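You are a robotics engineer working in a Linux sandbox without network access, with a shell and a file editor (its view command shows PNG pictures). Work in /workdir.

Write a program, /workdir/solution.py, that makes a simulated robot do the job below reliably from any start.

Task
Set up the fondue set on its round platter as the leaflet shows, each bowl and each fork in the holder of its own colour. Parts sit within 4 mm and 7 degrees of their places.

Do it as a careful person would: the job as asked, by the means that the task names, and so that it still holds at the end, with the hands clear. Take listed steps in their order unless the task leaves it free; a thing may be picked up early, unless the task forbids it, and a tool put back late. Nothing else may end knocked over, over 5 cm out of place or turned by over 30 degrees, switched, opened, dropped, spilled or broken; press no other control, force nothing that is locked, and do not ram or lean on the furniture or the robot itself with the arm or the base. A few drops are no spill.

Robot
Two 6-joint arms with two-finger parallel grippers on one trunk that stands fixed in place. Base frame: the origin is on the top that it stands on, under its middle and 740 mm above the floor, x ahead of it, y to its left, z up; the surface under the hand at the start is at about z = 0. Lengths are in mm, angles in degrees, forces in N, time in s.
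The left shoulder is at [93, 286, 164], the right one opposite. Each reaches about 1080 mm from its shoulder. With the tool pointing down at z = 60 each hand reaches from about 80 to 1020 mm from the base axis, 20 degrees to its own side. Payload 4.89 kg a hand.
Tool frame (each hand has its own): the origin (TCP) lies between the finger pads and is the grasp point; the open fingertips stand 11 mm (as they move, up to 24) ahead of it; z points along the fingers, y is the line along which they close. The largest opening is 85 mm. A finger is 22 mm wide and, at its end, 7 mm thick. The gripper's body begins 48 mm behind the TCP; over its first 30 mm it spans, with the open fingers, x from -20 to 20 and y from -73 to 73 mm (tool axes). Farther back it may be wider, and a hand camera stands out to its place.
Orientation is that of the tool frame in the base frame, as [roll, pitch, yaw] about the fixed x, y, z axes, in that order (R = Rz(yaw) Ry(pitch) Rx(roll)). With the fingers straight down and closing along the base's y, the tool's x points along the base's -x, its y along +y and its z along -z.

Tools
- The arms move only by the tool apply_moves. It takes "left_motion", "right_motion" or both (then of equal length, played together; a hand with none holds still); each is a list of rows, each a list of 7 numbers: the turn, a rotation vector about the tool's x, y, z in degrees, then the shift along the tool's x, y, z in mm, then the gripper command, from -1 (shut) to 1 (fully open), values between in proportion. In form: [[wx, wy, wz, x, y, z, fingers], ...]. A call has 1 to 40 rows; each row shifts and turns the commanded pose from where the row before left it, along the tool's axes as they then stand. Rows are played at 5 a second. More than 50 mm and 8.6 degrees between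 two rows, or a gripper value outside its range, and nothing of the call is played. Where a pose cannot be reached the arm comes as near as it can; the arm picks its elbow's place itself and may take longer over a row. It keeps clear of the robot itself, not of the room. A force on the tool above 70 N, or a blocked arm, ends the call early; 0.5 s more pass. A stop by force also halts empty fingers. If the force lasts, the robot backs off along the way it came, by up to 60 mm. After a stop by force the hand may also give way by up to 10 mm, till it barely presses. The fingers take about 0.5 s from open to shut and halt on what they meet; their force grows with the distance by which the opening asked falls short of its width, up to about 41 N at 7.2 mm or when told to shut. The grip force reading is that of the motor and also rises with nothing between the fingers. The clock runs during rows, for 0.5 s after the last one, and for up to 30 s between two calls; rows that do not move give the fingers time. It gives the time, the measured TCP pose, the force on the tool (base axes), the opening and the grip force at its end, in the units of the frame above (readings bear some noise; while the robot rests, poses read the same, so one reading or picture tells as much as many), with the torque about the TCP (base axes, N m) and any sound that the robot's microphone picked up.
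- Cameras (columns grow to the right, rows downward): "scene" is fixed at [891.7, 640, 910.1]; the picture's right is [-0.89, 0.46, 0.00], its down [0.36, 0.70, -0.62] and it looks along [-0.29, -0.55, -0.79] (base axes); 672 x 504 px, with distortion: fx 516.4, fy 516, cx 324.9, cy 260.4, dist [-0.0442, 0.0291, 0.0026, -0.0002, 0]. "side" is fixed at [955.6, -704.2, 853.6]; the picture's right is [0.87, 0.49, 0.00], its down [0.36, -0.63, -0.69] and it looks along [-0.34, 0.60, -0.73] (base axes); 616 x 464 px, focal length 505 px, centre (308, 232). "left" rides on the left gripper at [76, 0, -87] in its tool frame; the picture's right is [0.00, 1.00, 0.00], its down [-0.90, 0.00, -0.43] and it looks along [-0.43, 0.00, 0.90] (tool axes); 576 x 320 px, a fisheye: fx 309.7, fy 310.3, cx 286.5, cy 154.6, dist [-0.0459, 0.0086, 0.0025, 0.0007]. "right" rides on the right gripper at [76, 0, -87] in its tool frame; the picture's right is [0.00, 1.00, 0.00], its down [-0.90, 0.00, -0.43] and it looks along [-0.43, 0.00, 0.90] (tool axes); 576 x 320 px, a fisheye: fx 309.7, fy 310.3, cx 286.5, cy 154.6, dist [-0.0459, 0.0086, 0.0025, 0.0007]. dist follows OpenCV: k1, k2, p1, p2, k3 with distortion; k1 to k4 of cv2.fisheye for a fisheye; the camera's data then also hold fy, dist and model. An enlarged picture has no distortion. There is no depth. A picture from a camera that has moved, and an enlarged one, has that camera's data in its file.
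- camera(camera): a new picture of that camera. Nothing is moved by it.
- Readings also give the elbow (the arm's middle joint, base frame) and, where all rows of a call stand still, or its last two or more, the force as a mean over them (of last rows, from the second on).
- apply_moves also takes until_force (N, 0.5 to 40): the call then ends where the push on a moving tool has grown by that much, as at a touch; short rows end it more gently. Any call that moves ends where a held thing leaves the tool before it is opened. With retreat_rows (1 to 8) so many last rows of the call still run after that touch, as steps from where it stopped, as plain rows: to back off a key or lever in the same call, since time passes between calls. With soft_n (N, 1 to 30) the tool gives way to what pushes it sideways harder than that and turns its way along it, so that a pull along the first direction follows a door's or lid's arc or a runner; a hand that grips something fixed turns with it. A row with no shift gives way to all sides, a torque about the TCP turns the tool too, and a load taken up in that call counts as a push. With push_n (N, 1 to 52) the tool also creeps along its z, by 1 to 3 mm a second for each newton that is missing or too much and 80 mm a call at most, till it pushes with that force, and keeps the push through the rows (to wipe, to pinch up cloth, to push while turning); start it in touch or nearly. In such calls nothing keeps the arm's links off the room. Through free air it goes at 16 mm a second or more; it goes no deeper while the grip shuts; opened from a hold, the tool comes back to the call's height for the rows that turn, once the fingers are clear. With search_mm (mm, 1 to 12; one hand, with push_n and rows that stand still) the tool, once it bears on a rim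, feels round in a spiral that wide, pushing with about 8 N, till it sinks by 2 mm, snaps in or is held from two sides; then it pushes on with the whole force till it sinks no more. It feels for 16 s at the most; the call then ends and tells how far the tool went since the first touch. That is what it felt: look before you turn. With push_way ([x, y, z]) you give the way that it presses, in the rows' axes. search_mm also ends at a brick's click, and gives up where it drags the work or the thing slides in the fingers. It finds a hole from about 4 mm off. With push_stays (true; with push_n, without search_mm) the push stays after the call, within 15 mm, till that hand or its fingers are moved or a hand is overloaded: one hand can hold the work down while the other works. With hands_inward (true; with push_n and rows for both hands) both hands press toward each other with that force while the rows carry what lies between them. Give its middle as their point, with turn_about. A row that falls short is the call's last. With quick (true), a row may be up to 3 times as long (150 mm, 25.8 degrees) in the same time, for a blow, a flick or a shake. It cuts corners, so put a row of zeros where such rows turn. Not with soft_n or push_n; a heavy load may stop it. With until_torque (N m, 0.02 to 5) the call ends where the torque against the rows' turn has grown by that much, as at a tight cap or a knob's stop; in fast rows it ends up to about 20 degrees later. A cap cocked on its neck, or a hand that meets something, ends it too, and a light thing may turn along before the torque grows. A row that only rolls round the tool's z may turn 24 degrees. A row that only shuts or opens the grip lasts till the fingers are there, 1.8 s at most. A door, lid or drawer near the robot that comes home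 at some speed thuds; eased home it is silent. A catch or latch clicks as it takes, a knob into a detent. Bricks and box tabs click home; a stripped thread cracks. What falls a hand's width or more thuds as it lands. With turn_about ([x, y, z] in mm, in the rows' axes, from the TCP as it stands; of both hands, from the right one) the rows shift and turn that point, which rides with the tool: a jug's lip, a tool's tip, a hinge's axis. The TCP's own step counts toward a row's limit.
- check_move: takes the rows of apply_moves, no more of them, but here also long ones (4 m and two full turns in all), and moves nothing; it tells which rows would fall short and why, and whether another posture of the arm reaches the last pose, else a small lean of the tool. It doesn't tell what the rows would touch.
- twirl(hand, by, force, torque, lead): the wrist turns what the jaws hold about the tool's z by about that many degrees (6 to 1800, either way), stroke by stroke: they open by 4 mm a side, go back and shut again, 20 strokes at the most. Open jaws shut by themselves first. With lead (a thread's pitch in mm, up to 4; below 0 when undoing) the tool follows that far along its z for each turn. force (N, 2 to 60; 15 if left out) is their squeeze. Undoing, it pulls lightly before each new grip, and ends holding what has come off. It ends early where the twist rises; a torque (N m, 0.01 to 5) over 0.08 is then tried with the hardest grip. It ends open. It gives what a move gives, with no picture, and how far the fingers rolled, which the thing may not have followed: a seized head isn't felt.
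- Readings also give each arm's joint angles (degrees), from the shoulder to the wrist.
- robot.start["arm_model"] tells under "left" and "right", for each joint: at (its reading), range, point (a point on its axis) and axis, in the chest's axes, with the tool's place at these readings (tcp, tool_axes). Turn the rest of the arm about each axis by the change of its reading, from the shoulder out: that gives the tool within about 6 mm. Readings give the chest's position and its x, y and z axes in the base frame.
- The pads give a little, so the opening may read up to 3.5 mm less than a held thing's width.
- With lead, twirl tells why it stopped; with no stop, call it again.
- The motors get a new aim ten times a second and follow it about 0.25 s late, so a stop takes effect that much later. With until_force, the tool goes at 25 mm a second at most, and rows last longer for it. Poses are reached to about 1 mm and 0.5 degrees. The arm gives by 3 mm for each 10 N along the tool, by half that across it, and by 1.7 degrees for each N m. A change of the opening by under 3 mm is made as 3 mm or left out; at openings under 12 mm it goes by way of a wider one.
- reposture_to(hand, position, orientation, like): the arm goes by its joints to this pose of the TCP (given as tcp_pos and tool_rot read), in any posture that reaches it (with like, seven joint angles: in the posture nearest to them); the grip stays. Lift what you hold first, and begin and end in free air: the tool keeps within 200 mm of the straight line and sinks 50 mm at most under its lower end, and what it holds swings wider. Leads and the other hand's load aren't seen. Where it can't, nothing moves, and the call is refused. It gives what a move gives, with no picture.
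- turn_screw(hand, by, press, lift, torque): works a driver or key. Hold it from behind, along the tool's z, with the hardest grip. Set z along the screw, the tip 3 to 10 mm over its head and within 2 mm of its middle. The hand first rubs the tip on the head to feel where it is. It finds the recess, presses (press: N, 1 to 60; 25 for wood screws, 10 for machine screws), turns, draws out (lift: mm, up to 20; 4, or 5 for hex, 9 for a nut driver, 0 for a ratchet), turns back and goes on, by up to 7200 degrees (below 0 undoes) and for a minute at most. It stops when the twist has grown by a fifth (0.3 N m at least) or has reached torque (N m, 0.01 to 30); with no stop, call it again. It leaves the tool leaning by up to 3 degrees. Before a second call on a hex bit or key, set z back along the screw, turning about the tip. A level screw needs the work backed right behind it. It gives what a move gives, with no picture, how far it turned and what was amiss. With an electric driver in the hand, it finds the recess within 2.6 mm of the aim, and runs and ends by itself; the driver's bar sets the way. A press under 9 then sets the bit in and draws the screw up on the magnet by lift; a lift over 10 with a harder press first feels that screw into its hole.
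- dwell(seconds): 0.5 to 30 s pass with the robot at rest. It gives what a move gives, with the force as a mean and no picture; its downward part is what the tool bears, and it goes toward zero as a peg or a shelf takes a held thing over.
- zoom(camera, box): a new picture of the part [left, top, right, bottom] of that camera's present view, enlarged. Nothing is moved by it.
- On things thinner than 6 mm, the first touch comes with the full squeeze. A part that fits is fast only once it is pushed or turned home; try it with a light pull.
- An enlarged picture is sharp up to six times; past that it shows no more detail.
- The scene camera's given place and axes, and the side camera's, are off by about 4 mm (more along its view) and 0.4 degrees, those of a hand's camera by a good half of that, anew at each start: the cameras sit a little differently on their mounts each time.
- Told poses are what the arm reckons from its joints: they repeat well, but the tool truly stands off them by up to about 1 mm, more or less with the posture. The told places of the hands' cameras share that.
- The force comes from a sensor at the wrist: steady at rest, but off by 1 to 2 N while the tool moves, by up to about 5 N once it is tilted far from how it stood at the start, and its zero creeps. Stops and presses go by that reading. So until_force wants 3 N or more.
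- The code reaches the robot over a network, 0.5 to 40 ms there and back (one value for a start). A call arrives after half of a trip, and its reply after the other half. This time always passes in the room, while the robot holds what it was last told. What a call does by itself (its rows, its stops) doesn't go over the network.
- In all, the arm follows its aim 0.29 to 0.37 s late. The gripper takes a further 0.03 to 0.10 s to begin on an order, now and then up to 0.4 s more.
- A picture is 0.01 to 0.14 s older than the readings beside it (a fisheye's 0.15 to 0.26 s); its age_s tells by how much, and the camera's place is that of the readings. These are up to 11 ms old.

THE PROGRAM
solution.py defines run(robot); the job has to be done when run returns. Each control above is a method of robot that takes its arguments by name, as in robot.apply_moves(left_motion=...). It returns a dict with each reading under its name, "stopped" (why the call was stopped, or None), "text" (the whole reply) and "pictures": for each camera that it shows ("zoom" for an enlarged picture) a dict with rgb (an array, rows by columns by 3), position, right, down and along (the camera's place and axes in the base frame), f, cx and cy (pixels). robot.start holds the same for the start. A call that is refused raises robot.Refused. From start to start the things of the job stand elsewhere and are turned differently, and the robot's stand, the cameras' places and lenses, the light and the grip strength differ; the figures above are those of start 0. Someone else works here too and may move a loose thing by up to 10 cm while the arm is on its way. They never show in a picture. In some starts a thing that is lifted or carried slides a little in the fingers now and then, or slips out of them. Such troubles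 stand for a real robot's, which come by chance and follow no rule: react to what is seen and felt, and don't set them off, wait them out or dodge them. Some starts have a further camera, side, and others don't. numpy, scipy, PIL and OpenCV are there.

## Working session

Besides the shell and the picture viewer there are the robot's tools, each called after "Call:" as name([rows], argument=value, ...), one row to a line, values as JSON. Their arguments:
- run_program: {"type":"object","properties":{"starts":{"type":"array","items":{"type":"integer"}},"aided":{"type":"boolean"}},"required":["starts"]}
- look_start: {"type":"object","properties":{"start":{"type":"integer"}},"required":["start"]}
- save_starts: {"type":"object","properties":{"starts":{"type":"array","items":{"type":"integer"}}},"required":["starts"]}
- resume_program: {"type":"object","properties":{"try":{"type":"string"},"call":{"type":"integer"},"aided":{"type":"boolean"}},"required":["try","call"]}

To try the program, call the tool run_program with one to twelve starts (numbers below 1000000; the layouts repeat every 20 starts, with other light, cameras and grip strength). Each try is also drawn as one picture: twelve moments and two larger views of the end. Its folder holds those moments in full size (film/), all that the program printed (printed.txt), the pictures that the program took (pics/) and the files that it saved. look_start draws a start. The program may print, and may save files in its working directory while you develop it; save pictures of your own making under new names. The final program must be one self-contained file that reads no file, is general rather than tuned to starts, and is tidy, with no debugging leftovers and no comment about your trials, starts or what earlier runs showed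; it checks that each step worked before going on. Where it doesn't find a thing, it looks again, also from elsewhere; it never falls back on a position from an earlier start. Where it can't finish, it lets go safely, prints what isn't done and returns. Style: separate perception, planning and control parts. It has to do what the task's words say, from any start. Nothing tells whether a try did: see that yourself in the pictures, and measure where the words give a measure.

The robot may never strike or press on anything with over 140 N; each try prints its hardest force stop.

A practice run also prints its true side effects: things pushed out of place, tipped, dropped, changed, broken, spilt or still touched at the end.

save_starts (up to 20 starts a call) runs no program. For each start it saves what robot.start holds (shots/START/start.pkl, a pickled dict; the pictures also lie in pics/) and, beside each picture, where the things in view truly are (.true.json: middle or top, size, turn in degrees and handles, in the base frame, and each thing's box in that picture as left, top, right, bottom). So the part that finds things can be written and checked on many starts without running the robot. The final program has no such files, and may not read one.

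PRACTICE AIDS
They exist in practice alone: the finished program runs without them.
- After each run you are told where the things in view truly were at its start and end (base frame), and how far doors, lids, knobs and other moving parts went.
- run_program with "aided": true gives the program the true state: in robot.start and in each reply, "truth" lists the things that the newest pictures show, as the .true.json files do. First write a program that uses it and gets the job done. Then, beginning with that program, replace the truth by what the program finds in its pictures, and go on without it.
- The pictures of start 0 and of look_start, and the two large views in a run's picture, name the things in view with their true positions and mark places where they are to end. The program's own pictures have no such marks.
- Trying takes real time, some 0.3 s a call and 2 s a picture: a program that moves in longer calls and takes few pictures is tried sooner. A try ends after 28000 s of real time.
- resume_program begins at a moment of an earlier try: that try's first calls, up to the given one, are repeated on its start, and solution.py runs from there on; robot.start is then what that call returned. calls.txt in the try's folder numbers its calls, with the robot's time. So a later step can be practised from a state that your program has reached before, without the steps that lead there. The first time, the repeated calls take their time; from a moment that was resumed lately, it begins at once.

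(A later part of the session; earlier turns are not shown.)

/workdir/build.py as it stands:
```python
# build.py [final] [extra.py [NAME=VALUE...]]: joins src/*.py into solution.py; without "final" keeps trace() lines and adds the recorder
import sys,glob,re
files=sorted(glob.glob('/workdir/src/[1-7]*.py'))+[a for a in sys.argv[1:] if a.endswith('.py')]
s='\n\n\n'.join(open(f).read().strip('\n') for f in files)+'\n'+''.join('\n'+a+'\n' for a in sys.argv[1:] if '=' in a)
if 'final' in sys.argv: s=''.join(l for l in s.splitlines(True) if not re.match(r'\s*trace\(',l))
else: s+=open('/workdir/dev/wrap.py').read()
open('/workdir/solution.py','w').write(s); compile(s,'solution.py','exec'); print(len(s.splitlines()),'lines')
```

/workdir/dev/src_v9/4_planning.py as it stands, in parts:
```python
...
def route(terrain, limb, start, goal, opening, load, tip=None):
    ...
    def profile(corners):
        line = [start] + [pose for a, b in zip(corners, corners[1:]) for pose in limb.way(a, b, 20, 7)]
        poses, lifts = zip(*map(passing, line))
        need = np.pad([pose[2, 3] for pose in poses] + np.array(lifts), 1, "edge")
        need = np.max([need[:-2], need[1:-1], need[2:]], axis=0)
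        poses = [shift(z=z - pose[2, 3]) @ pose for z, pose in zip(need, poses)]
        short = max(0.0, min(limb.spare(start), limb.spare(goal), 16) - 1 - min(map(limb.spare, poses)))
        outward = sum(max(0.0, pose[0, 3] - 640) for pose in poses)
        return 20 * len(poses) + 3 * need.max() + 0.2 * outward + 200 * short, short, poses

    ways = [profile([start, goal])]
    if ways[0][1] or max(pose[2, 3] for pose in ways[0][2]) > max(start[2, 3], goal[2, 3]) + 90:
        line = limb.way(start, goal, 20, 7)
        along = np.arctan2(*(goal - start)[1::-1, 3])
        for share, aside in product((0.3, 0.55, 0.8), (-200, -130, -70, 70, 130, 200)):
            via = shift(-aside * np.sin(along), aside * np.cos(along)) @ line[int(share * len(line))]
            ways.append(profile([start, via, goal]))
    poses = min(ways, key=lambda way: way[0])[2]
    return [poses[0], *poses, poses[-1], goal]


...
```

```bash
cd /workdir && cat src/5_scene.py src/6_control.py dev/routes.py dev/wrap.py
```

```text
# =============================================================================
# The scene: what is known of the parts and where they belong
# =============================================================================

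@dataclass(eq=False)
class Part:
    """A part of the set. Its seat is given in the platter's frame, and so is its pose once it is fitted."""
    sort: str
    seat: np.ndarray
    colour: str = ""
    holder: "Part" = None       # the part that it is centred on
    cover: "Part" = None        # the part that hides it or rests on it
    pose: np.ndarray = None
    fitted: bool = False
    upset: bool = False         # whether something went wrong with it, so that it may lie anywhere and anyhow
    left_at: np.ndarray = None  # where it was last let go
    stood_at: np.ndarray = None  # where a rod last stood in its stand
    missed_at: list = field(default_factory=list)

    @property
    def name(self):
        return f"{self.colour} {self.sort}".strip()

    @property
    def kind(self):
        return KINDS[self.sort]

    @property
    def paint(self):
        return [(colour or self.colour, r, z) for colour, r, z in self.kind.paint]

    @property
    def is_standing_rod(self):
        return self.kind.stand is not None and tilt(self.pose) < 20

    @property
    def has_fallen(self):
        return bool(self.kind.waists) and tilt(self.pose) > 50

    @property
    def opening(self):
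        """How far the fingers open to take it; a fallen part tends to lie close by something."""
        return min(WIDEST, self.kind.width + (NARROW if self.has_fallen else WIDE))

    def raised(self, height):
        """Its pose when lifted: along its own axis out of a stand, else straight up."""
        return self.pose @ shift(z=height) if self.is_standing_rod else shift(z=height) @ self.pose

    def home(self):
        """The pose in which it is set down again where it was taken from."""
        if not self.is_standing_rod:
            return self.pose
        return upright(self.pose @ shift(z=0.45 * self.kind.stand.height), self.pose[2, 3])


def parts_list(ring_colours, tube_colours):
    """The parts in the leaflet's order."""
    guard = Part("guard", shift(z=173))
    pan = Part("pan", shift(z=108), cover=guard)
    trivet = Part("trivet", shift(z=104), cover=pan)
    crown = Part("crown", shift(z=50), cover=trivet)
    cup = Part("cup", shift(z=PLATTER_TOP), cover=crown)
    tin = Part("tin", shift(z=26), holder=cup, cover=crown)
    crown.holder, pan.holder, guard.holder = cup, trivet, pan
    return ([cup, tin, crown] + [Part("leg", at @ shift(z=1), cover=trivet) for at in SOCKET_PLACES] + [trivet]
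            + [Part("bowl", at, colour) for at, colour in zip(RING_PLACES, ring_colours)] + [pan, guard]
            + [Part("fork", at, colour) for at, colour in zip(TUBE_PLACES, tube_colours)])


class Scene:
    """The platter, the parts, and the other things that the hands have to keep off."""

    def __init__(self):
        self.platter, self.parts, self.stands = None, [], []
        self.mats, self.leaflet = [], []    # these flat things are known by their corners
        self.other_hand = np.zeros((0, 3))

    def pose_of(self, part):
        return self.platter @ part.pose if part.fitted else part.pose

    def seat_of(self, part):
        """The part's seat: on the part that carries it, as near the platter's middle as its play allows."""
        offset = part.holder.pose[:2, 3] if part.holder and part.holder.fitted else np.zeros(2)
        share = max(0.0, 1 - (part.kind.play - 0.5) / (norm(offset) + 1e-6))
        return self.platter @ shift(*share * offset) @ part.seat

    def is_seated(self, part, pose):
        """Whether the part, in this pose, sits in its place."""
        kind, error = part.kind, inv(self.seat_of(part)) @ pose
        askew = abs(wrap(heading(error), kind.period)) if kind.period else 0.0
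        return norm(error[:2, 3]) < 3.5 and abs(error[2, 3]) < 2.5 and tilt(error) < kind.slant and askew < 5

    def note_fitted(self, part, pose):
        part.pose, part.fitted = inv(self.platter) @ pose, True

    def note_loose(self, part, pose):
        """Notes where a loose part is, and the stand under it if it is a rod standing on a mat."""
        part.pose, part.fitted = pose, False
        if pose is not None and part.is_standing_rod and pose[2, 3] < MAT_TOP + 7:
            part.stood_at, at = pose, upright(part.home(), MAT_TOP)
            self.stands = [each for each in self.stands if apart(each[1], at) > 19] + [(part.kind.stand, at)]

    def assembly(self, *without):
        """The platter with the parts that sit firmly on it, as one model."""
        return PLATTER + [each for part in self.parts if part.fitted and part.sort != "fork" and part not in without
                          for each in placed(part.kind.model, part.pose)]

    def solids(self, *without):
        known = [(PLATTER, self.platter)] + [(part.kind.model, self.pose_of(part)) for part in self.parts
                                             if part.pose is not None and part not in without]
        return [each for model, pose in known for each in placed(model, pose)]

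    def terrain(self, *without, other_hand=True):
        points = [carry(at, solid.skin) for solid, at in self.solids(*without) + self.stands]
        points += [board_points(corners, 1.5) for corners in self.leaflet]
        return Terrain(np.vstack(points + [self.other_hand] * other_hand), self.mats)

    @contextmanager
    def keeping_off(self, other_hand):
        self.other_hand = other_hand
        try:
            yield
        finally:
            self.other_hand = np.zeros((0, 3))

    def is_on_platter(self, place):
        return norm(place - self.platter[:2, 3]) < PLATTER_RADIUS

    def is_vacant(self, place, part, gap=np.inf):
        """Whether the part may be at this place: clear of the others, or at least this far from their middles."""
        for other in self.parts:
            if other is not part and other.pose is not None and not (other.fitted and other.pose[2, 3] > 100):
                axis = carry(self.pose_of(other), segment((0, 0, other.paint[0][2]), (0, 0, other.paint[-1][2]), 5))
                if norm(axis[:, :2] - place, axis=1).min() < min(gap, other.kind.radius + part.kind.radius / 2):
                    return False
        return True

# =============================================================================
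# Control: moving a hand, feeling with it, taking pictures
# =============================================================================

class Mishap(Exception):
    """A step did not go as planned."""


class OutOfReach(Mishap):
    """A move was not begun because the arm has no room for it."""


class NoRoom(Mishap):
    """The fingers cannot get round a part."""


class Arm:
    """One arm with its gripper and camera. All moves start from the measured pose."""

    def __init__(self, robot, side):
        self.robot, self.side = robot, side
        self.reading = robot.start
        self.sign = 1 if side == "left" else -1
        self.limb = Limb(robot.start["arm_model"][side]["point"][0][:2])
        self.asked, self.parked, self.white = WIDEST, False, (200, 200, 200)
        self.held = self.origin = None      # the held part's pose in the tool frame, and where it was taken from
        self.lens = robot.start["pictures"][side]
        self.mount = inv(self.pose) @ camera_pose(self.lens)

    def _read(self, name):
        return np.array(self.reading[f"{self.side}_{name}"], float)

    @property
    def pose(self):
        axes = Rotation.from_euler("xyz", self._read("tool_rot"), degrees=True).as_matrix()
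        return frame(self._read("tcp_pos"), axes)

    @property
    def opening(self):
        return float(self._read("grip_width"))

    def holds(self, width):
        """Whether the fingers are shut on something of this width."""
        return abs(self.opening - width) < 4.5 and self.opening > self.asked + 0.8

    def _play(self, steps, **options):
        """Plays steps (turn and shift); returns why they were stopped, if they were."""
        command = float(np.clip(2 * self.asked / WIDEST - 1, -1, 1))
        rows = [[float(value) for value in step] + [command] for step in steps]
        for first in range(0, len(rows), 40):
            motion = {f"{self.side}_motion": rows[first:first + 40]}
            try:
                self.reading = self.robot.apply_moves(**motion, **options)
            except self.robot.Refused as refusal:
                raise Mishap(f"a move was refused: {refusal}") from refusal
            if self.reading["stopped"]:
                return self.reading["stopped"]
        return None

    def _steps(self, goals, stride, swing):
        steps, now = [], self.pose
        least = min(0.0, self.limb.spare(now)) - 5
        for goal in goals:
            for pose in self.limb.way(now, goal, stride, swing):
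                if self.limb.spare(pose) < least:
                    raise OutOfReach(f"the {self.side} arm has no room to get there")
                step = inv(now) @ pose
                steps.append([*rotation_vector(step), *step[:3, 3]])
                now = pose
        return steps

    def move(self, *goals, stride=30.0, swing=8.0, rest=2):
        """Goes through free air by way of these poses."""
        stop = self._play(self._steps(goals, stride, swing) + [np.zeros(6)] * rest)
        miss = norm(self.pose[:3, 3] - goals[-1][:3, 3])
        if stop or miss > 15:
            raise Mishap(f"the {self.side} hand fell short by {miss:.0f} mm ({stop})")

    def feel(self, goal, force, stride):
        """Goes toward the goal until something pushes back; tells whether it did."""
        return bool(self._play(self._steps([goal], stride, 2.0), until_force=force))

    def push(self, goal):
        """Goes a short way to the goal, giving way to what is there, and returns the force on the tool."""
        self.move(goal, stride=3, rest=4)
        return self._read("mean force")

    def probe(self, force, radius):
        """Presses down and feels round in a spiral for a hole."""
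        self._play([np.zeros(6)] * 10, push_n=force, search_mm=radius, push_way=(-self.pose[2, :3]).tolist())

    def rest(self, rows=3):
        self._play([np.zeros(6)] * rows)

    def set_fingers(self, opening, rows=3):
        self.asked = float(np.clip(opening, 0, WIDEST))
        self.rest(rows)

    def look(self, points=None):
        """An enlarged picture that takes in these points, or the middle of the view."""
        height, width = self.lens["rgb"].shape[:2]
        low, high = np.array([(width - height) / 2, 0]), np.array([(width + height) / 2, height])
        if points is not None:
            local = carry(inv(self.pose @ self.mount), points)
            aside = norm(local[:, :2], axis=1, keepdims=True) + 1e-6
            angle = np.arctan2(aside, local[:, 2:])
            pixels = local[:, :2] / aside * self.lens["f"] * angle * (1 + self.lens["dist"][0] * angle ** 2)
            pixels = np.clip(pixels + [self.lens["cx"], self.lens["cy"]], [60, 0], [width - 60, height])
            size = np.clip(np.ptp(pixels, axis=0).max(), 96, [width - 120, height])
            low = np.clip((pixels.min(0) + pixels.max(0) - size) / 2, 0, [width, height] - size)
            high = low + size
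        picture = self.robot.zoom(camera=self.side, box=[int(v) for v in (*low, *high)])["pictures"]["zoom"]
        return View(picture, self.pose, self.mount, self.opening, self.white)


exec(open('/workdir/dev/rp.py').read())
limb=Limb((93,286))
s=pickle.load(open('/workdir/shots/0/start.pkl','rb')); limb=Limb(s['arm_model']['left']['point'][0][:2])
for PL in ((530,5,0),(572,8,-2)):
    sc=Scene(); sc.platter=shift(*PL[:2])@turn(z=PL[2])
    sc.parts=parts_list(['red','yellow','green','blue','purple'],['green','blue','purple','red','yellow'])
    sc.parts[-5:]=sorted(sc.parts[-5:],key=lambda p:sc.seat_of(p)[1,3])
    for p in sc.parts[:14]: p.pose,p.fitted=p.seat,True
    sc.leaflet=[carry(shift(354.6,-196.2)@turn(z=1.6),LEAFLET_CORNERS)]; limb.obstacle=board_points(sc.leaflet[0],15)
    X=dict(yellow=542.5,green=694.6,purple=657,blue=581,red=619.6)
    for p in sc.parts[14:]: sc.note_loose(p,shift(X[p.colour]+18,442,7))
    grip=shift(z=180)@DOWN@shift(z=8-finger_reach(13))
    for p in sc.parts[14:]:
        sc.note_loose(p,shift(X[p.colour],442,11.6)@turn(y=5)); held=inv(grip); k=p.kind
        spin,c=choose_spin(sc.terrain(p),limb,k,sc.seat_of(p),held)
        t=time.time(); way=route(sc.terrain(p),limb,p.raised(82)@grip,shift(z=78)@sc.seat_of(p)@turn(z=spin)@grip,12.5,carry(held,k.hull),partial(tipped,sc.platter,held))
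        print(p.colour,round(time.time()-t,1),' '.join('%d,%d,%d/%d@%d'%(*(w@held)[:3,3],tilt(w@held),np.degrees(np.arctan2(*(w@held)[1::-1,2]))) for w in way[1:4]+way[4::4]), 'max',int(max((w@held)[2,3] for w in way)))
        sc.note_fitted(p,sc.seat_of(p))


# ---- development wrapper (records every call) ----
import pickle as _pk, traceback as _tb, time as _time
class _Rec:
    def __init__(s, robot):
        s._r = robot; s.start = robot.start; s.Refused = robot.Refused; s._f = open('calls.pkl', 'wb'); s.n = 0; s.t = 0; s.cpu = _time.process_time()
        s._put('start', {}, robot.start)
    def _put(s, name, kw, rep):
        rep = dict(rep)
        if 'pictures' in rep: rep['pictures'] = {k: dict(v, rgb=cv2.imencode('.png', np.asarray(v['rgb']))[1]) for k, v in rep['pictures'].items()}
        if s._f.tell() > 30e6: s._f = open('calls_%05d.pkl' % s.n, 'wb')
        _pk.dump((name, kw, rep), s._f); s._f.flush()
    def __getattr__(s, name):
        def call(**kw):
            if _time.process_time() - s.cpu > globals().get('CPU', 1500): raise KeyboardInterrupt
            rep = getattr(s._r, name)(**kw); s.n += 1; s.t = rep.get('time', s.t); s._put(name, kw, rep); return rep
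        return call
_REC = [None]
def trace(*a):
    np.set_printoptions(precision=1, suppress=True, linewidth=200)
    print(f'[{_REC[0].n} t{_REC[0].t:.0f}]', *[round(float(x), 2) if isinstance(x, (float, np.floating)) else x for x in a], file=_LOG, flush=True)
def pt(T): return '(%.1f %.1f %.1f h%.1f t%.1f)' % (*T[:3, 3], heading(T), tilt(T))
_run = run
def run(robot):
    global _LOG
    _LOG = open('trace.txt', 'w')
    _REC[0] = _Rec(robot); t0 = _time.process_time()
    try: _run(_REC[0])
    except (Exception, KeyboardInterrupt): _tb.print_exc(); _tb.print_exc(file=_LOG)
    print('calls', _REC[0].n, 'sim', _REC[0].t, 'cpu', round(_time.process_time() - t0))
_calibrate = Job.calibrate
def _saving(self, arm, sweep):
    views = _calibrate(self, arm, sweep); _pk.dump({a.side: (a.mount, a.white) for a in self.arms}, open('cal.pkl', 'wb')); return views
Job.calibrate = _saving
```

```bash
cd /workdir && python3 dev/routes.py; sed -i 's/0.2 \* outward/1.0 * outward/' src/4_planning.py; echo ---; python3 build.py >/dev/null; python3 dev/routes.py; head -20 dev/rp.py
```

```text
yellow 0.4 549,442,93/4@0 555,423,93/3@-92 561,404,95/8@-133 567,386,102/13@-146 592,311,102/13@-169 616,235,102/14@169 641,159,102/14@154 665,83,102/14@144 690,6,104/14@178 653,-46,103/14@-141 597,-92,106/8@-138 568,-114,100/0@0 max 107
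red 0.4 626,442,94/4@0 617,426,93/2@-100 607,410,95/7@-139 598,394,102/13@-148 560,330,103/13@-161 523,265,102/12@175 485,200,102/12@138 447,134,102/13@108 409,68,104/13@92 412,0,102/9@-106 428,-69,104/0@-165 max 106
green 0.1 701,442,94/4@0 699,423,93/2@-113 697,404,95/7@-151 695,386,102/13@-159 687,310,102/14@-172 680,235,102/14@171 672,158,102/14@156 664,82,103/14@144 656,4,104/0@169 max 106
purple 0.1 664,442,94/4@0 653,426,93/2@-106 643,411,95/7@-144 633,395,102/13@-152 592,333,103/13@-163 551,271,102/13@178 510,207,102/13@148 469,143,103/13@117 428,79,104/0@96 max 105
blue 0.1 588,442,94/4@0 586,422,93/3@-100 585,403,95/8@-139 584,384,102/14@-149 580,305,102/13@-170 575,226,102/13@164 570,145,104/4@142 max 106
yellow 0.4 549,442,93/4@0 557,423,93/3@-83 564,405,95/8@-125 571,387,102/13@-139 601,314,102/13@-167 631,240,102/13@168 660,166,102/14@152 690,91,102/14@143 719,16,104/14@167 686,-39,104/14@-140 633,-88,106/8@-137 606,-113,100/0@0 max 107
red 0.4 626,442,93/4@0 618,425,93/3@-93 609,409,95/7@-133 601,392,102/13@-143 567,327,103/13@-158 533,260,102/12@169 500,192,102/12@124 466,124,104/13@99 431,56,104/13@87 452,-11,106/11@-94 467,-62,104/0@-76 max 106
green 0.1 701,442,94/4@0 701,422,93/2@-113 701,402,95/8@-149 701,383,102/14@-157 700,304,102/14@-174 700,225,102/14@168 699,145,102/14@152 698,64,106/14@141 697,3,104/0@-154 max 106
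purple 0.1 664,442,94/4@0 655,425,93/2@-103 645,409,95/8@-140 636,392,102/13@-149 600,325,103/13@-163 564,258,102/12@170 527,189,102/12@134 491,120,105/8@106 472,85,100/0@0 max 105
blue 0.1 588,442,94/4@0 589,422,93/3@-92 591,403,95/8@-132 593,384,102/13@-144 600,306,102/13@-169 607,227,102/13@162 613,146,104/4@142 max 106
---
yellow 0.5 549,442,93/4@0 555,423,93/3@-92 561,404,95/8@-133 567,386,102/13@-146 592,311,102/13@-169 616,235,102/14@169 641,159,102/14@154 665,83,102/14@144 690,6,104/14@178 653,-46,103/14@-141 597,-92,106/8@-138 568,-114,100/0@0 max 107
red 0.5 626,442,94/4@0 617,426,93/2@-100 607,410,95/7@-139 598,394,102/13@-148 560,330,103/13@-161 523,265,102/12@175 485,200,102/12@138 447,134,102/13@108 409,68,104/13@92 412,0,102/9@-106 428,-69,104/0@-165 max 106
green 0.1 701,442,94/4@0 699,423,93/2@-113 697,404,95/7@-151 695,386,102/13@-159 687,310,102/14@-172 680,235,102/14@171 672,158,102/14@156 664,82,103/14@144 656,4,104/0@169 max 106
purple 0.1 664,442,94/4@0 653,426,93/2@-106 643,411,95/7@-144 633,395,102/13@-152 592,333,103/13@-163 551,271,102/13@178 510,207,102/13@148 469,143,103/13@117 428,79,104/0@96 max 105
blue 0.1 588,442,94/4@0 586,422,93/3@-100 585,403,95/8@-139 584,384,102/14@-149 580,305,102/13@-170 575,226,102/13@164 570,145,104/4@142 max 106
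yellow 0.5 549,442,93/4@0 557,423,93/3@-83 564,405,95/8@-125 571,387,102/13@-139 601,314,102/13@-167 631,240,102/13@168 660,166,102/14@152 690,91,102/14@143 719,16,104/14@167 686,-39,104/14@-140 633,-88,106/8@-137 606,-113,100/0@0 max 107
red 0.5 626,442,93/4@0 618,425,93/3@-93 609,409,95/7@-133 601,392,102/13@-143 567,327,103/13@-158 533,260,102/12@169 500,192,102/12@124 466,124,104/13@99 431,56,104/13@87 452,-11,106/11@-94 467,-62,104/0@-76 max 106
green 0.1 701,442,94/4@0 701,422,93/2@-113 701,402,95/8@-149 701,383,102/14@-157 700,304,102/14@-174 700,225,102/14@168 699,145,102/14@152 698,64,106/14@141 697,3,104/0@-154 max 106
purple 0.1 664,442,94/4@0 655,425,93/2@-103 645,409,95/8@-140 636,392,102/13@-149 600,325,103/13@-163 564,258,102/12@170 527,189,102/12@134 491,120,105/8@106 472,85,100/0@0 max 105
blue 0.1 588,442,94/4@0 589,422,93/3@-92 591,403,95/8@-132 593,384,102/13@-144 600,306,102/13@-169 607,227,102/13@162 613,146,104/4@142 max 106
# offline helpers: loads src into this namespace, reads recorded runs, draws overlays
import glob,pickle,sys,time
_fs=sorted(glob.glob('/workdir/src/[1-7]*.py'))
for _f in _fs: exec(compile(open(_f).read(),_f,'exec'))
View.rgb=property(lambda s: np.clip(s.image,0,255).astype(np.uint8))
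np.set_printoptions(precision=2,suppress=True,linewidth=200)
def trace(*a): print(*[round(float(x),2) if isinstance(x,(float,np.floating)) else x for x in a])
def pt(T): return '(%.1f %.1f %.1f h%.1f t%.1f)' % (*T[:3, 3], heading(T), tilt(T))
def load(run):
    d=f'/workdir/runs/{run}' if not run.startswith('/') else run
    out=[]
    for name in sorted(glob.glob(d+'/calls*.pkl')):
        f=open(name,'rb')
        while True:
            try: n,kw,rep=pickle.load(f)
            except Exception: break
            for p in rep.get('pictures',{}).values(): p['rgb']=cv2.imdecode(p['rgb'],1)
            out.append((n,kw,rep))
    return out
class Fake:
```

```bash
cd /workdir && sed 's/    poses = min(ways, key=lambda way: way\[0\])\[2\]/    if len(ways)>1: print([(int(w[0]),int(w[1]),int(max(p[2,3] for p in w[2])),int(max(p[0,3] for p in w[2])),int(min(p[0,3] for p in w[2]))) for w in ways])\n&/' src/4_planning.py > /tmp/p4.py && sed "1a exec(open('/tmp/p4.py').read())" dev/routes.py > /tmp/r.py && python3 /tmp/r.py | cut -c1-700 | grep -B1 yellow
```

```text
[(1813, 0, 411, 568, 509), (1975, 0, 411, 568, 388), (1892, 0, 410, 568, 401), (1853, 0, 411, 568, 445), (1853, 0, 411, 578, 535), (1851, 0, 397, 636, 548), (2356, 0, 396, 706, 556), (1954, 0, 411, 568, 372), (1896, 0, 412, 568, 421), (1852, 0, 410, 568, 466), (1821, 0, 400, 589, 527), (1855, 0, 396, 646, 536), (2359, 0, 381, 714, 543), (1945, 0, 395, 568, 376), (1872, 0, 397, 568, 409), (1876, 0, 412, 568, 456), (1825, 0, 395, 593, 523), (1592, 0, 300, 650, 528), (2248, 0, 300, 718, 535)]
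yellow 0.4 549,442,93/4@0 555,423,93/3@-92 561,404,95/8@-133 567,386,102/13@-146 592,311,102/13@-169 616,235,102/14@169 641,159,102/14@154 665,83,102/14@144 690,6,104/14@178 653,-46,103/14@-141 597,-92,106/8@-138 568,-114,100/0@0 max 107
--
[(2939, 5, 411, 606, 520), (3105, 5, 412, 606, 405), (3019, 5, 411, 606, 439), (2982, 5, 410, 606, 463), (2972, 5, 411, 606, 542), (3022, 5, 410, 649, 554), (3916, 6, 397, 718, 562), (3079, 5, 410, 606, 398), (3025, 5, 412, 606, 449), (2984, 5, 411, 606, 488), (2770, 4, 410, 612, 535), (3297, 6, 397, 668, 543), (3228, 2, 394, 735, 550), (3064, 5, 393, 606, 408), (3005, 5, 396, 606, 456), (3015, 5, 412, 606, 491), (2362, 2, 395, 623, 531), (1796, 0, 300, 679, 536), (2707, 0, 300, 746, 543)]
yellow 0.3 549,442,93/4@0 557,423,93/3@-83 564,405,95/8@-125 571,387,102/13@-139 601,314,102/13@-167 631,240,102/13@168 660,166,102/14@152 690,91,102/14@143 719,16,104/14@167 686,-39,104/14@-140 633,-88,106/8@-137 606,-113,100/0@0 max 107
```

```bash
cd /workdir && cp dev/src_v9/4_planning.py src/4_planning.py && python3 build.py final && python3 dev/lint.py; cat src/1_geometry.py src/2_shapes.py
```

```text
2062 lines
False
"""Sets up a fondue set on its platter with two arms and their hand cameras.

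Sections: geometry, shapes, perception, planning, the scene, control, the job.
Lengths are in mm, angles in degrees, forces in N; a pose is a 4 x 4 matrix.
"""
from collections import Counter
from contextlib import contextmanager, suppress
from copy import copy
from dataclasses import dataclass, field, replace
from functools import cached_property, lru_cache, partial
from itertools import cycle, islice, product, takewhile

import cv2
import numpy as np
from numpy.linalg import inv, norm
from scipy.optimize import least_squares, linear_sum_assignment
from scipy.spatial.transform import Rotation


# =============================================================================
# Geometry
# =============================================================================

def frame(position=(0, 0, 0), axes=np.eye(3)):
    pose = np.eye(4)
    pose[:3, :3], pose[:3, 3] = axes, position
    return pose


def shift(x=0.0, y=0.0, z=0.0):
    return frame((x, y, z))


def turn(x=0.0, y=0.0, z=0.0):
    return frame(axes=Rotation.from_rotvec([x, y, z], degrees=True).as_matrix())


def polar(radius, angle, z=0.0):
    """The pose at this radius and angle, with its x axis pointing outward."""
    return turn(z=angle) @ shift(radius, 0, z)


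def carry(pose, points):
    return np.asarray(points, float) @ pose[:3, :3].T + pose[:3, 3]


def nudged(pose, steps, pivot):
    """The poses reached by each row of steps: a shift, and a turn about the pivot."""
    steps = np.atleast_2d(steps)
    turns = Rotation.from_rotvec(steps[:, 3:], degrees=True).as_matrix()
    poses = np.tile(np.eye(4), (len(steps), 1, 1))
    poses[:, :3, :3] = turns @ pose[:3, :3]
    poses[:, :3, 3] = pivot + steps[:, :3] + turns @ (pose[:3, 3] - pivot)
    return poses


def rotation_vector(pose):
    return Rotation.from_matrix(pose[:3, :3]).as_rotvec(degrees=True)


def wrap(angle, period=360.0):
    return (angle + period / 2) % period - period / 2


def heading(pose):
    """The turn about the vertical, read from the pose's y axis."""
    return np.degrees(np.arctan2(-pose[0, 1], pose[1, 1]))


def tilt(pose):
    return np.degrees(np.arccos(np.clip(pose[2, 2], -1, 1)))


def upright(pose, z):
    """The same place and heading, standing level at height z."""
    return shift(pose[0, 3], pose[1, 3], z) @ turn(z=heading(pose))


def apart(first, second):
    """The horizontal distance between two poses."""
    return norm(first[:2, 3] - second[:2, 3])


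def segment(start, end, spacing):
    count = max(2, int(norm(np.subtract(end, start)) / spacing) + 1)
    return np.linspace(start, end, count)


def revolve(radius, z, spacing, least=1):
    count = max(least, int(2 * np.pi * radius / spacing))
    angle = np.linspace(0, 2 * np.pi, count, endpoint=False)
    return np.stack([radius * np.cos(angle), radius * np.sin(angle), np.full(count, z)], 1)


DOWN = turn(y=180)


# =============================================================================
# Shapes: the parts of the set and the robot's hand
# =============================================================================

class Solid:
    """A body turned about its z axis, with the edges that a camera can see on it.

    section: its outline in (r, z); rims: visible circles (r, z); walls: stretches
    (r0, z0, r1, z1) that show a silhouette; lines: straight edges of attachments;
    soles: circles that show only from below.
    A plain body shows no contrast against itself, so only its contour counts;
    a black one is darker than what is beside it, which tells its contour from its shadow and its gleam.
    """
    CELL = 0.25

    def __init__(self, section, rims=(), walls=(), lines=(), soles=(), plain=False, black=False):
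        self.section = np.array(section, float)
        self.rims, self.walls, self.lines, self.soles = rims, walls, lines, soles
        self.plain, self.black = plain, black
        self.radius, self.height = self.section.max(0)

    @cached_property
    def _filled(self):
        cells = np.round(self.section / self.CELL).astype(np.int32) + [0, 4]
        filled = cv2.fillPoly(np.zeros(cells.max(0)[::-1] + 5, np.uint8), [cells], 1)
        return cv2.erode(filled, np.ones((5, 5), np.uint8)).astype(bool)

    @cached_property
    def skin(self):
        """Points that cover the whole surface."""
        corners = zip(self.section, np.roll(self.section, -1, 0))
        rings = [revolve(r, z, 1.5) for a, b in corners for r, z in segment(a, b, 1.5)]
        return np.concatenate(rings + [segment(a, b, 1.5) for a, b in self.lines])

    def edges(self, eye):
        """Edge points and their directions, for a camera at eye."""
        points, ways = [np.zeros((0, 3))], [np.zeros((0, 3))]
        for r, z in (*self.rims, *self.soles) if eye[2] < 0 else self.rims:
            ring = revolve(r, z, 2.2 * np.sqrt(r / 7), 16)
            points.append(ring)
            ways.append(np.cross([0, 0, 1 / r], ring))
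        lines = list(self.lines)
        for (r0, z0, r1, z1), side in product(self.walls, (-1, 1)):
            reach = (r0 + (r1 - r0) * (eye[2] - z0) / (z1 - z0)) / (norm(eye[:2]) + 1e-6)
            if abs(reach) < 0.9:
                angle = np.arctan2(eye[1], eye[0]) + side * np.arccos(reach)
                c, s = np.cos(angle), np.sin(angle)
                lines.append(((r0 * c, r0 * s, z0), (r1 * c, r1 * s, z1)))
        for start, end in lines:
            way = np.subtract(end, start)
            points.append(segment(start, end, max(3.5, norm(way) / 24)))
            ways.append(np.tile(way / norm(way), (len(points[-1]), 1)))
        return np.concatenate(points), np.concatenate(ways)

    def blocks(self, points, eye, behind=False):
        """Whether the body lies between each point and the eye (or behind the point)."""
        rays = eye - points
        rays /= norm(rays, axis=1, keepdims=True)
        offset = [0, 0, self.height / 2] - points
        along = (offset * rays).sum(1)
        room = self.radius ** 2 + self.height ** 2 / 4 - (offset ** 2).sum(1) + along ** 2
        near = np.flatnonzero(room > 0)
        t = along[near, None] + np.sqrt(room[near, None]) * np.linspace(-1, 1, 90)
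        probes = points[near, None] + t[..., None] * rays[near, None]
        rows, columns = self._filled.shape
        r = np.minimum(np.hypot(probes[..., 0], probes[..., 1]) / self.CELL + 0.5, columns - 1)
        z = np.clip(probes[..., 2] / self.CELL + 4.5, 0, rows - 1)
        blocked = np.zeros(len(points), bool)
        blocked[near] = (self._filled[z.astype(int), r.astype(int)] & (behind | (t > 0))).any(1)
        return blocked


def tube(inner, outer, height, top_face, walls=False):
    section = [(inner, 0), (outer, 0), (outer, height), (top_face[0], height),
               (inner, height - top_face[0] + inner)]
    return Solid(section, [(r, height) for r in top_face],
                 [(outer, 5, outer, height - 3)] if walls else ())


def post(radius, height):
    return Solid([(0, 0), (radius, 0), (radius, height), (0, height)])


def alone(solid):
    """A model is a list of solids with their poses; this one has a single solid."""
    return [(solid, np.eye(4))]


def placed(model, pose):
    return [(solid, pose @ at) for solid, at in model]


PLATTER_TOP, PLATTER_RADIUS, MAT_TOP = 22.0, 150.0, 12.0
RING_PLACES = [polar(118, 180 + 72 * k, PLATTER_TOP) for k in range(5)]
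TUBE_PLACES = [polar(126, 72 * k, PLATTER_TOP) for k in range(5)]
SOCKET_PLACES = [polar(68, 180 + 120 * k, PLATTER_TOP) for k in range(3)]
BOWL_RING = tube(24.5, 28.6, 6, (26.3, 28.4))
FORK_TUBE = tube(5.75, 10.5, 60, (7.3, 10.0), walls=True)
SOCKET = tube(4.3, 9.5, 12, (5.3, 8.9))
PLATTER = (alone(Solid([(0, 0), (150, 0), (150, 22), (0, 22)], [(149.5, 22)]))
           + [(tube(28.5, 32.6, 6, (30.3, 32.4)), shift(z=PLATTER_TOP))]
           + [(BOWL_RING, at) for at in RING_PLACES]
           + [(FORK_TUBE, at) for at in TUBE_PLACES]
           + [(SOCKET, at) for at in SOCKET_PLACES])

CUP = alone(Solid([(0, 0), (28, 0), (28, 34), (26.6, 34), (25, 32.4), (25, 4), (0, 4)],
                  [(28, 33.8), (25, 33.5), (28, 0.8)], [(28, 3, 28, 31)]))
TIN = alone(Solid([(0, 0), (23, 0), (23, 21), (0, 21)],
                  [(21, 21), (22.7, 20.5), (23, 1)], [(23, 3, 23, 18)], soles=[(22, 0)]))
CROWN = alone(Solid([(13, 0), (24, 0), (24, 6), (29, 6), (29, 16), (13, 16)],
                    [(28.6, 15.9), (13.5, 15.9), (28.8, 6.2)], soles=[(23.8, 0.1), (13.2, 0.1)]))
LEG = alone(Solid([(0, 0), (4, 0), (4, 11), (7, 11), (7, 81), (4, 81), (4, 92), (0, 92)],
                  [(4, 1), (7, 11.3), (7, 80.7), (4, 91)], [(7, 13, 7, 79), (4, 83, 4, 90)],
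                  plain=True))
LYING_LEG = alone(Solid(LEG[0][0].section, [(4, 1), (7, 11.3), (7, 80.7), (4, 91)],
                        [(4, 2, 4, 9), (7, 13, 7, 79), (4, 83, 4, 90)], plain=True, black=True))
SPOKE = [((57, 4.5, 3), (37, 4.5, 3)), ((57, -4.5, 3), (37, -4.5, 3))]
EYE = Solid([(4.7, 0), (10.5, 0), (10.5, 9), (4.7, 9)],
            [(10.5, 8.7), (10.5, 0.3), (4.7, 8), (4.7, 1)], plain=True)
TRIVET = (alone(Solid([(59, 0), (74, 0), (74, 9), (61, 9), (59, 7)],
                      [(73.8, 8.5), (73.7, 0.3), (59, 6.5), (59, 0.8)], plain=True,
                      lines=[carry(turn(z=120 * k), line) for k in range(3) for line in SPOKE]))
          + [(EYE, polar(68, 180 + 120 * k)) for k in range(3)])
BOWL = alone(Solid([(0, 0), (23.3, 0), (23.3, 8), (27.9, 20), (27.9, 35), (24.9, 35),
                    (24.9, 20), (20, 4), (0, 4)],
                   [(27.9, 35), (24.9, 35), (23.2, 0.8)], [(27.9, 21, 27.9, 33)]))
HANDLE = [((76, 17.5, 57), (90, 17.5, 57)), ((76, -17.5, 57), (90, -17.5, 57)),
          ((92, -15, 57), (92, 15, 57))]
PAN = alone(Solid([(0, 0), (57, 0), (57, 8), (74, 35), (74, 72), (70.2, 72), (70.2, 35),
                   (53, 5), (0, 5)], [(74.1, 71.8), (70.25, 71.8), (52.1, 5)],
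                  lines=[carry(turn(z=side), line) for side in (90, 270) for line in HANDLE]))
GUARD = alone(Solid([(65, 0), (68.5, 0), (68.5, 6), (76.6, 6), (76.6, 7.7), (40, 9), (40, 24.2),
                     (37.4, 24.2), (37.2, 5.4), (65, 7)], [(39.9, 23.6), (37.5, 24.1), (37.15, 5.4), (76.6, 7.4)]))
FORK = alone(Solid([(0, 0), (4, 0), (4, 23), (2, 30), (2, 135), (4, 135), (6.2, 146), (6.2, 187), (6.45, 187),
                    (6.45, 213), (4.5, 215), (0, 215)], [(4, 135), (6.45, 187), (6.2, 213.5)],
                   [(2.05, 50, 2.05, 132), (4, 135, 6.2, 146), (6.2, 147, 6.2, 184), (6.45, 188, 6.45, 212)]))
CAP = alone(Solid([(0, 187), (6.45, 187), (6.45, 213), (4.5, 215), (0, 215)],
                  [(6.45, 187), (6.2, 213.5)], [(6.45, 188, 6.45, 212)], plain=True))
NECK = alone(Solid(FORK[0][0].section, [(4, 135)], [(4, 135, 6.2, 146)]))

LEAFLET_CORNERS = np.array([(0, -212, 1), (0, 212, 1), (-147, 212, 264), (-147, -212, 264)], float)
MAT_CORNERS = np.array([(164 * x, 139.5 * y, MAT_TOP) for x, y in ((1, -1), (1, 1), (-1, 1), (-1, -1))])


def board(corners):
    """The model of a flat thing with these four corners."""
    return alone(Solid([(0, 0), (1, 0), (1, 1)], lines=list(zip(corners, np.roll(corners, -1, 0)))))


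def board_points(corners, spacing):
    a, b, c, d = corners
    return np.concatenate([segment(*ends, spacing) for ends in zip(segment(a, d, spacing), segment(b, c, spacing))])


@dataclass(frozen=True)
class Kind:
    """What a sort of part looks like, and how it is held and seated.

    paint: rings (colour, r, z) on it, None standing for the part's own colour;
    width: what the fingers close on; tips: the height on it that they reach down to;
    depth: how far it enters its holder while it is held; play: its room there to each side;
    fall: how far it sinks on when it is let go; rims: radii of the circles on its top;
    period: its symmetry (0 if round); wall: the radius of the wall that the fingers pinch
    (0 if they go across it); spots: the angles at which it may be held; firm: whether its
    holder can bear being felt over for the hole; slack: how far above its reckoned seat it
    may stop and count as home; waists: the heights at which it is taken when it has fallen;
    flank: the colour that it then shows, if that is another.
    For rods only: stand: what it stands in at first; bar: the stretch (z0, z1) that has its
    colour; lean: how far it is leant against its holder before it is let go; slant: the
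    most that it may stand aslant there.
    """
    model: list
    paint: list
    width: float
    tips: float
    depth: float
    play: float
    fall: float = 0.0
    rims: tuple = ()
    period: float = 0.0
    wall: float = 0.0
    spots: tuple = tuple(range(0, 360, 15))
    firm: bool = False
    slack: float = 2.5
    waists: tuple = ()
    flank: str = ""
    stand: Solid = None
    bar: tuple = ()
    lean: float = 0.0
    slant: float = 2.5

    @property
    def radius(self):
        return self.model[0][0].radius

    @property
    def height(self):
        return self.model[0][0].height

    @cached_property
    def hull(self):
        """Points spread thinly over its surface."""
        return np.vstack([carry(at, solid.skin[::7]) for solid, at in self.model])

    def shown(self, pose):
        """The model of a loose part in this pose: an upright rod's foot is hidden in its stand."""
        if self.stand and tilt(pose) < 20:
            return self.model + alone(self.stand)
        return LYING_LEG if self.model is LEG else self.model

    def reversed(self, pose):
        """The pose in the same place with its ends exchanged."""
        return pose @ shift(z=self.height) @ turn(x=180)

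    def poses_alike(self, pose):
        """The poses that look the same, apart from turns about its axis: a leg's two ends are alike."""
        return [pose, self.reversed(pose)] if self.model is LEG else [pose]

    @property
    def clearance(self):
        """How far the hand rises from its grip to hover clear of the part."""
        return self.height - self.tips + 20 + 0.5 * self.radius


KINDS = {
    "cup": Kind(CUP, [("grey", 16, 34), ("grey", 26.5, 34)], 56, 11, 6, 0.6, rims=(28, 25), firm=True,
                waists=(17,)),
    "tin": Kind(TIN, [("sky", 8, 21), ("sky", 17, 21)], 46, 11, 10, 1.5, fall=20, rims=(22,),
                waists=(10.5,), flank="grey"),
    "crown": Kind(CROWN, [("gold", 16, 16), ("gold", 26, 16)], 58, 6.5, 6, 0.5, rims=(28.5, 13.5),
                  firm=True, waists=(11,)),
    "leg": Kind(LEG, [("dark", 2, z) for z in (25, 45, 65, 80)], 14, 42, 11, 0.5,
                waists=(22, 12, 46, 70, 80), stand=post(11, 12), bar=(11, 81)),
    "trivet": Kind(TRIVET, [("dark", 63, 9), ("dark", 70, 9)], 15, 1.5, 11, 0.6, rims=(74, 59),
                   period=120, wall=66.5, spots=tuple(range(30, 360, 60))),
    "bowl": Kind(BOWL, [(None, 26.4, 35)], 55, 16, 6, 1.0, rims=(27.9, 24.9), waists=(27.5,)),
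    "pan": Kind(PAN, [("orange", 72, 72)], 4, 38, 5, 1.4, rims=(74, 70.2), period=180, wall=72.1,
                spots=tuple(side + angle for side in (0, 180) for angle in range(-45, 46, 15))),
    "guard": Kind(GUARD, [("grey", 50, 10), ("grey", 68, 10)], 3, 11.5, 7, 1.3, rims=(38.7, 76.5), wall=38.7),
    "fork": Kind(FORK, [(None, 2, 195), (None, 2, 208)], 13, 172, 60, 1.5, slack=16,
                 waists=(151, 176, 204), stand=post(11, 70), bar=(187, 215), lean=2.4, slant=6.1),
}

COLOURS = ("red", "yellow", "green", "blue", "purple")
# Each shade: hue and its half width, the range of saturation, the range of brightness against white.
YELLOW = (53, 14, 0.33, 9, 0.4, 9)
PAINTS = {
    "red": [(2, 11, 0.33, 9, 0.25, 9)],
    "yellow": [YELLOW],
    "green": [(118, 42, 0.17, 9, 0.15, 9)],
    "blue": [(230, 18, 0.2, 9, 0.15, 9)],
    "purple": [(288, 30, 0.16, 9, 0.15, 9)],
    "sky": [(205, 14, 0.35, 9, 0.4, 9)],
    "gold": [(39, 13, 0.62, 9, 0.2, 9), YELLOW],
    "orange": [(14, 10, 0.48, 9, 0.4, 9)],
    "grey": [(0, 360, -1, 0.36, 0.25, 9)],
    "dark": [(0, 360, -1, 0.4, -1, 0.48), (0, 360, -1, 9, -1, 0.24)],
}

WIDEST = 85.0
CAMERA_PLACE = np.array([76.0, 0.0, -87.0])
CAMERA_PITCH = 25.45


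def finger_reach(opening):
    """How far the fingertips stand ahead of the TCP."""
    return np.sqrt(57 ** 2 - (opening / 2 - 5.5) ** 2) - 32.4


def hand_boxes(opening):
    """The hand as boxes (low corner, high corner) in the tool frame; fingers first."""
    tip, pad = finger_reach(opening), opening / 2
    finger = [((-11, pad, tip - 38), (11, pad + 7.5, tip)),
              ((-8, pad, tip - 45), (8, pad + 14, tip - 6)),
              ((-15, pad, tip - 60), (15, pad + 22, tip - 36)),
              ((-15, pad, tip - 62), (15, pad + 31, tip - 43)),
              ((-20, 0, -100), (20, 62 + opening / 6, -48))]
    mirrored = [((a[0], -b[1], a[2]), (b[0], -a[1], b[2])) for a, b in finger]
    body = [((-40, -40, -150), (40, 40, -72)), ((-58, -25, -130), (0, 25, -78)),
            ((40, -25, -135), (102, 25, -78))]
    return np.array(finger + mirrored + body, float)


def hand_blocks(points, eye, opening):
    """Whether the fingers lie between each point and the eye (all in the tool frame)."""
    boxes = hand_boxes(opening)[:10] + np.array([-0.8, 0.8])[:, None]
    t = (boxes - eye) / (points - eye + 1e-9)[:, None, None]
    enter, leave = t.min(2).max(2), t.max(2).min(2)
    return ((enter < leave) & (enter < 1) & (leave > 0)).any(1)
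```

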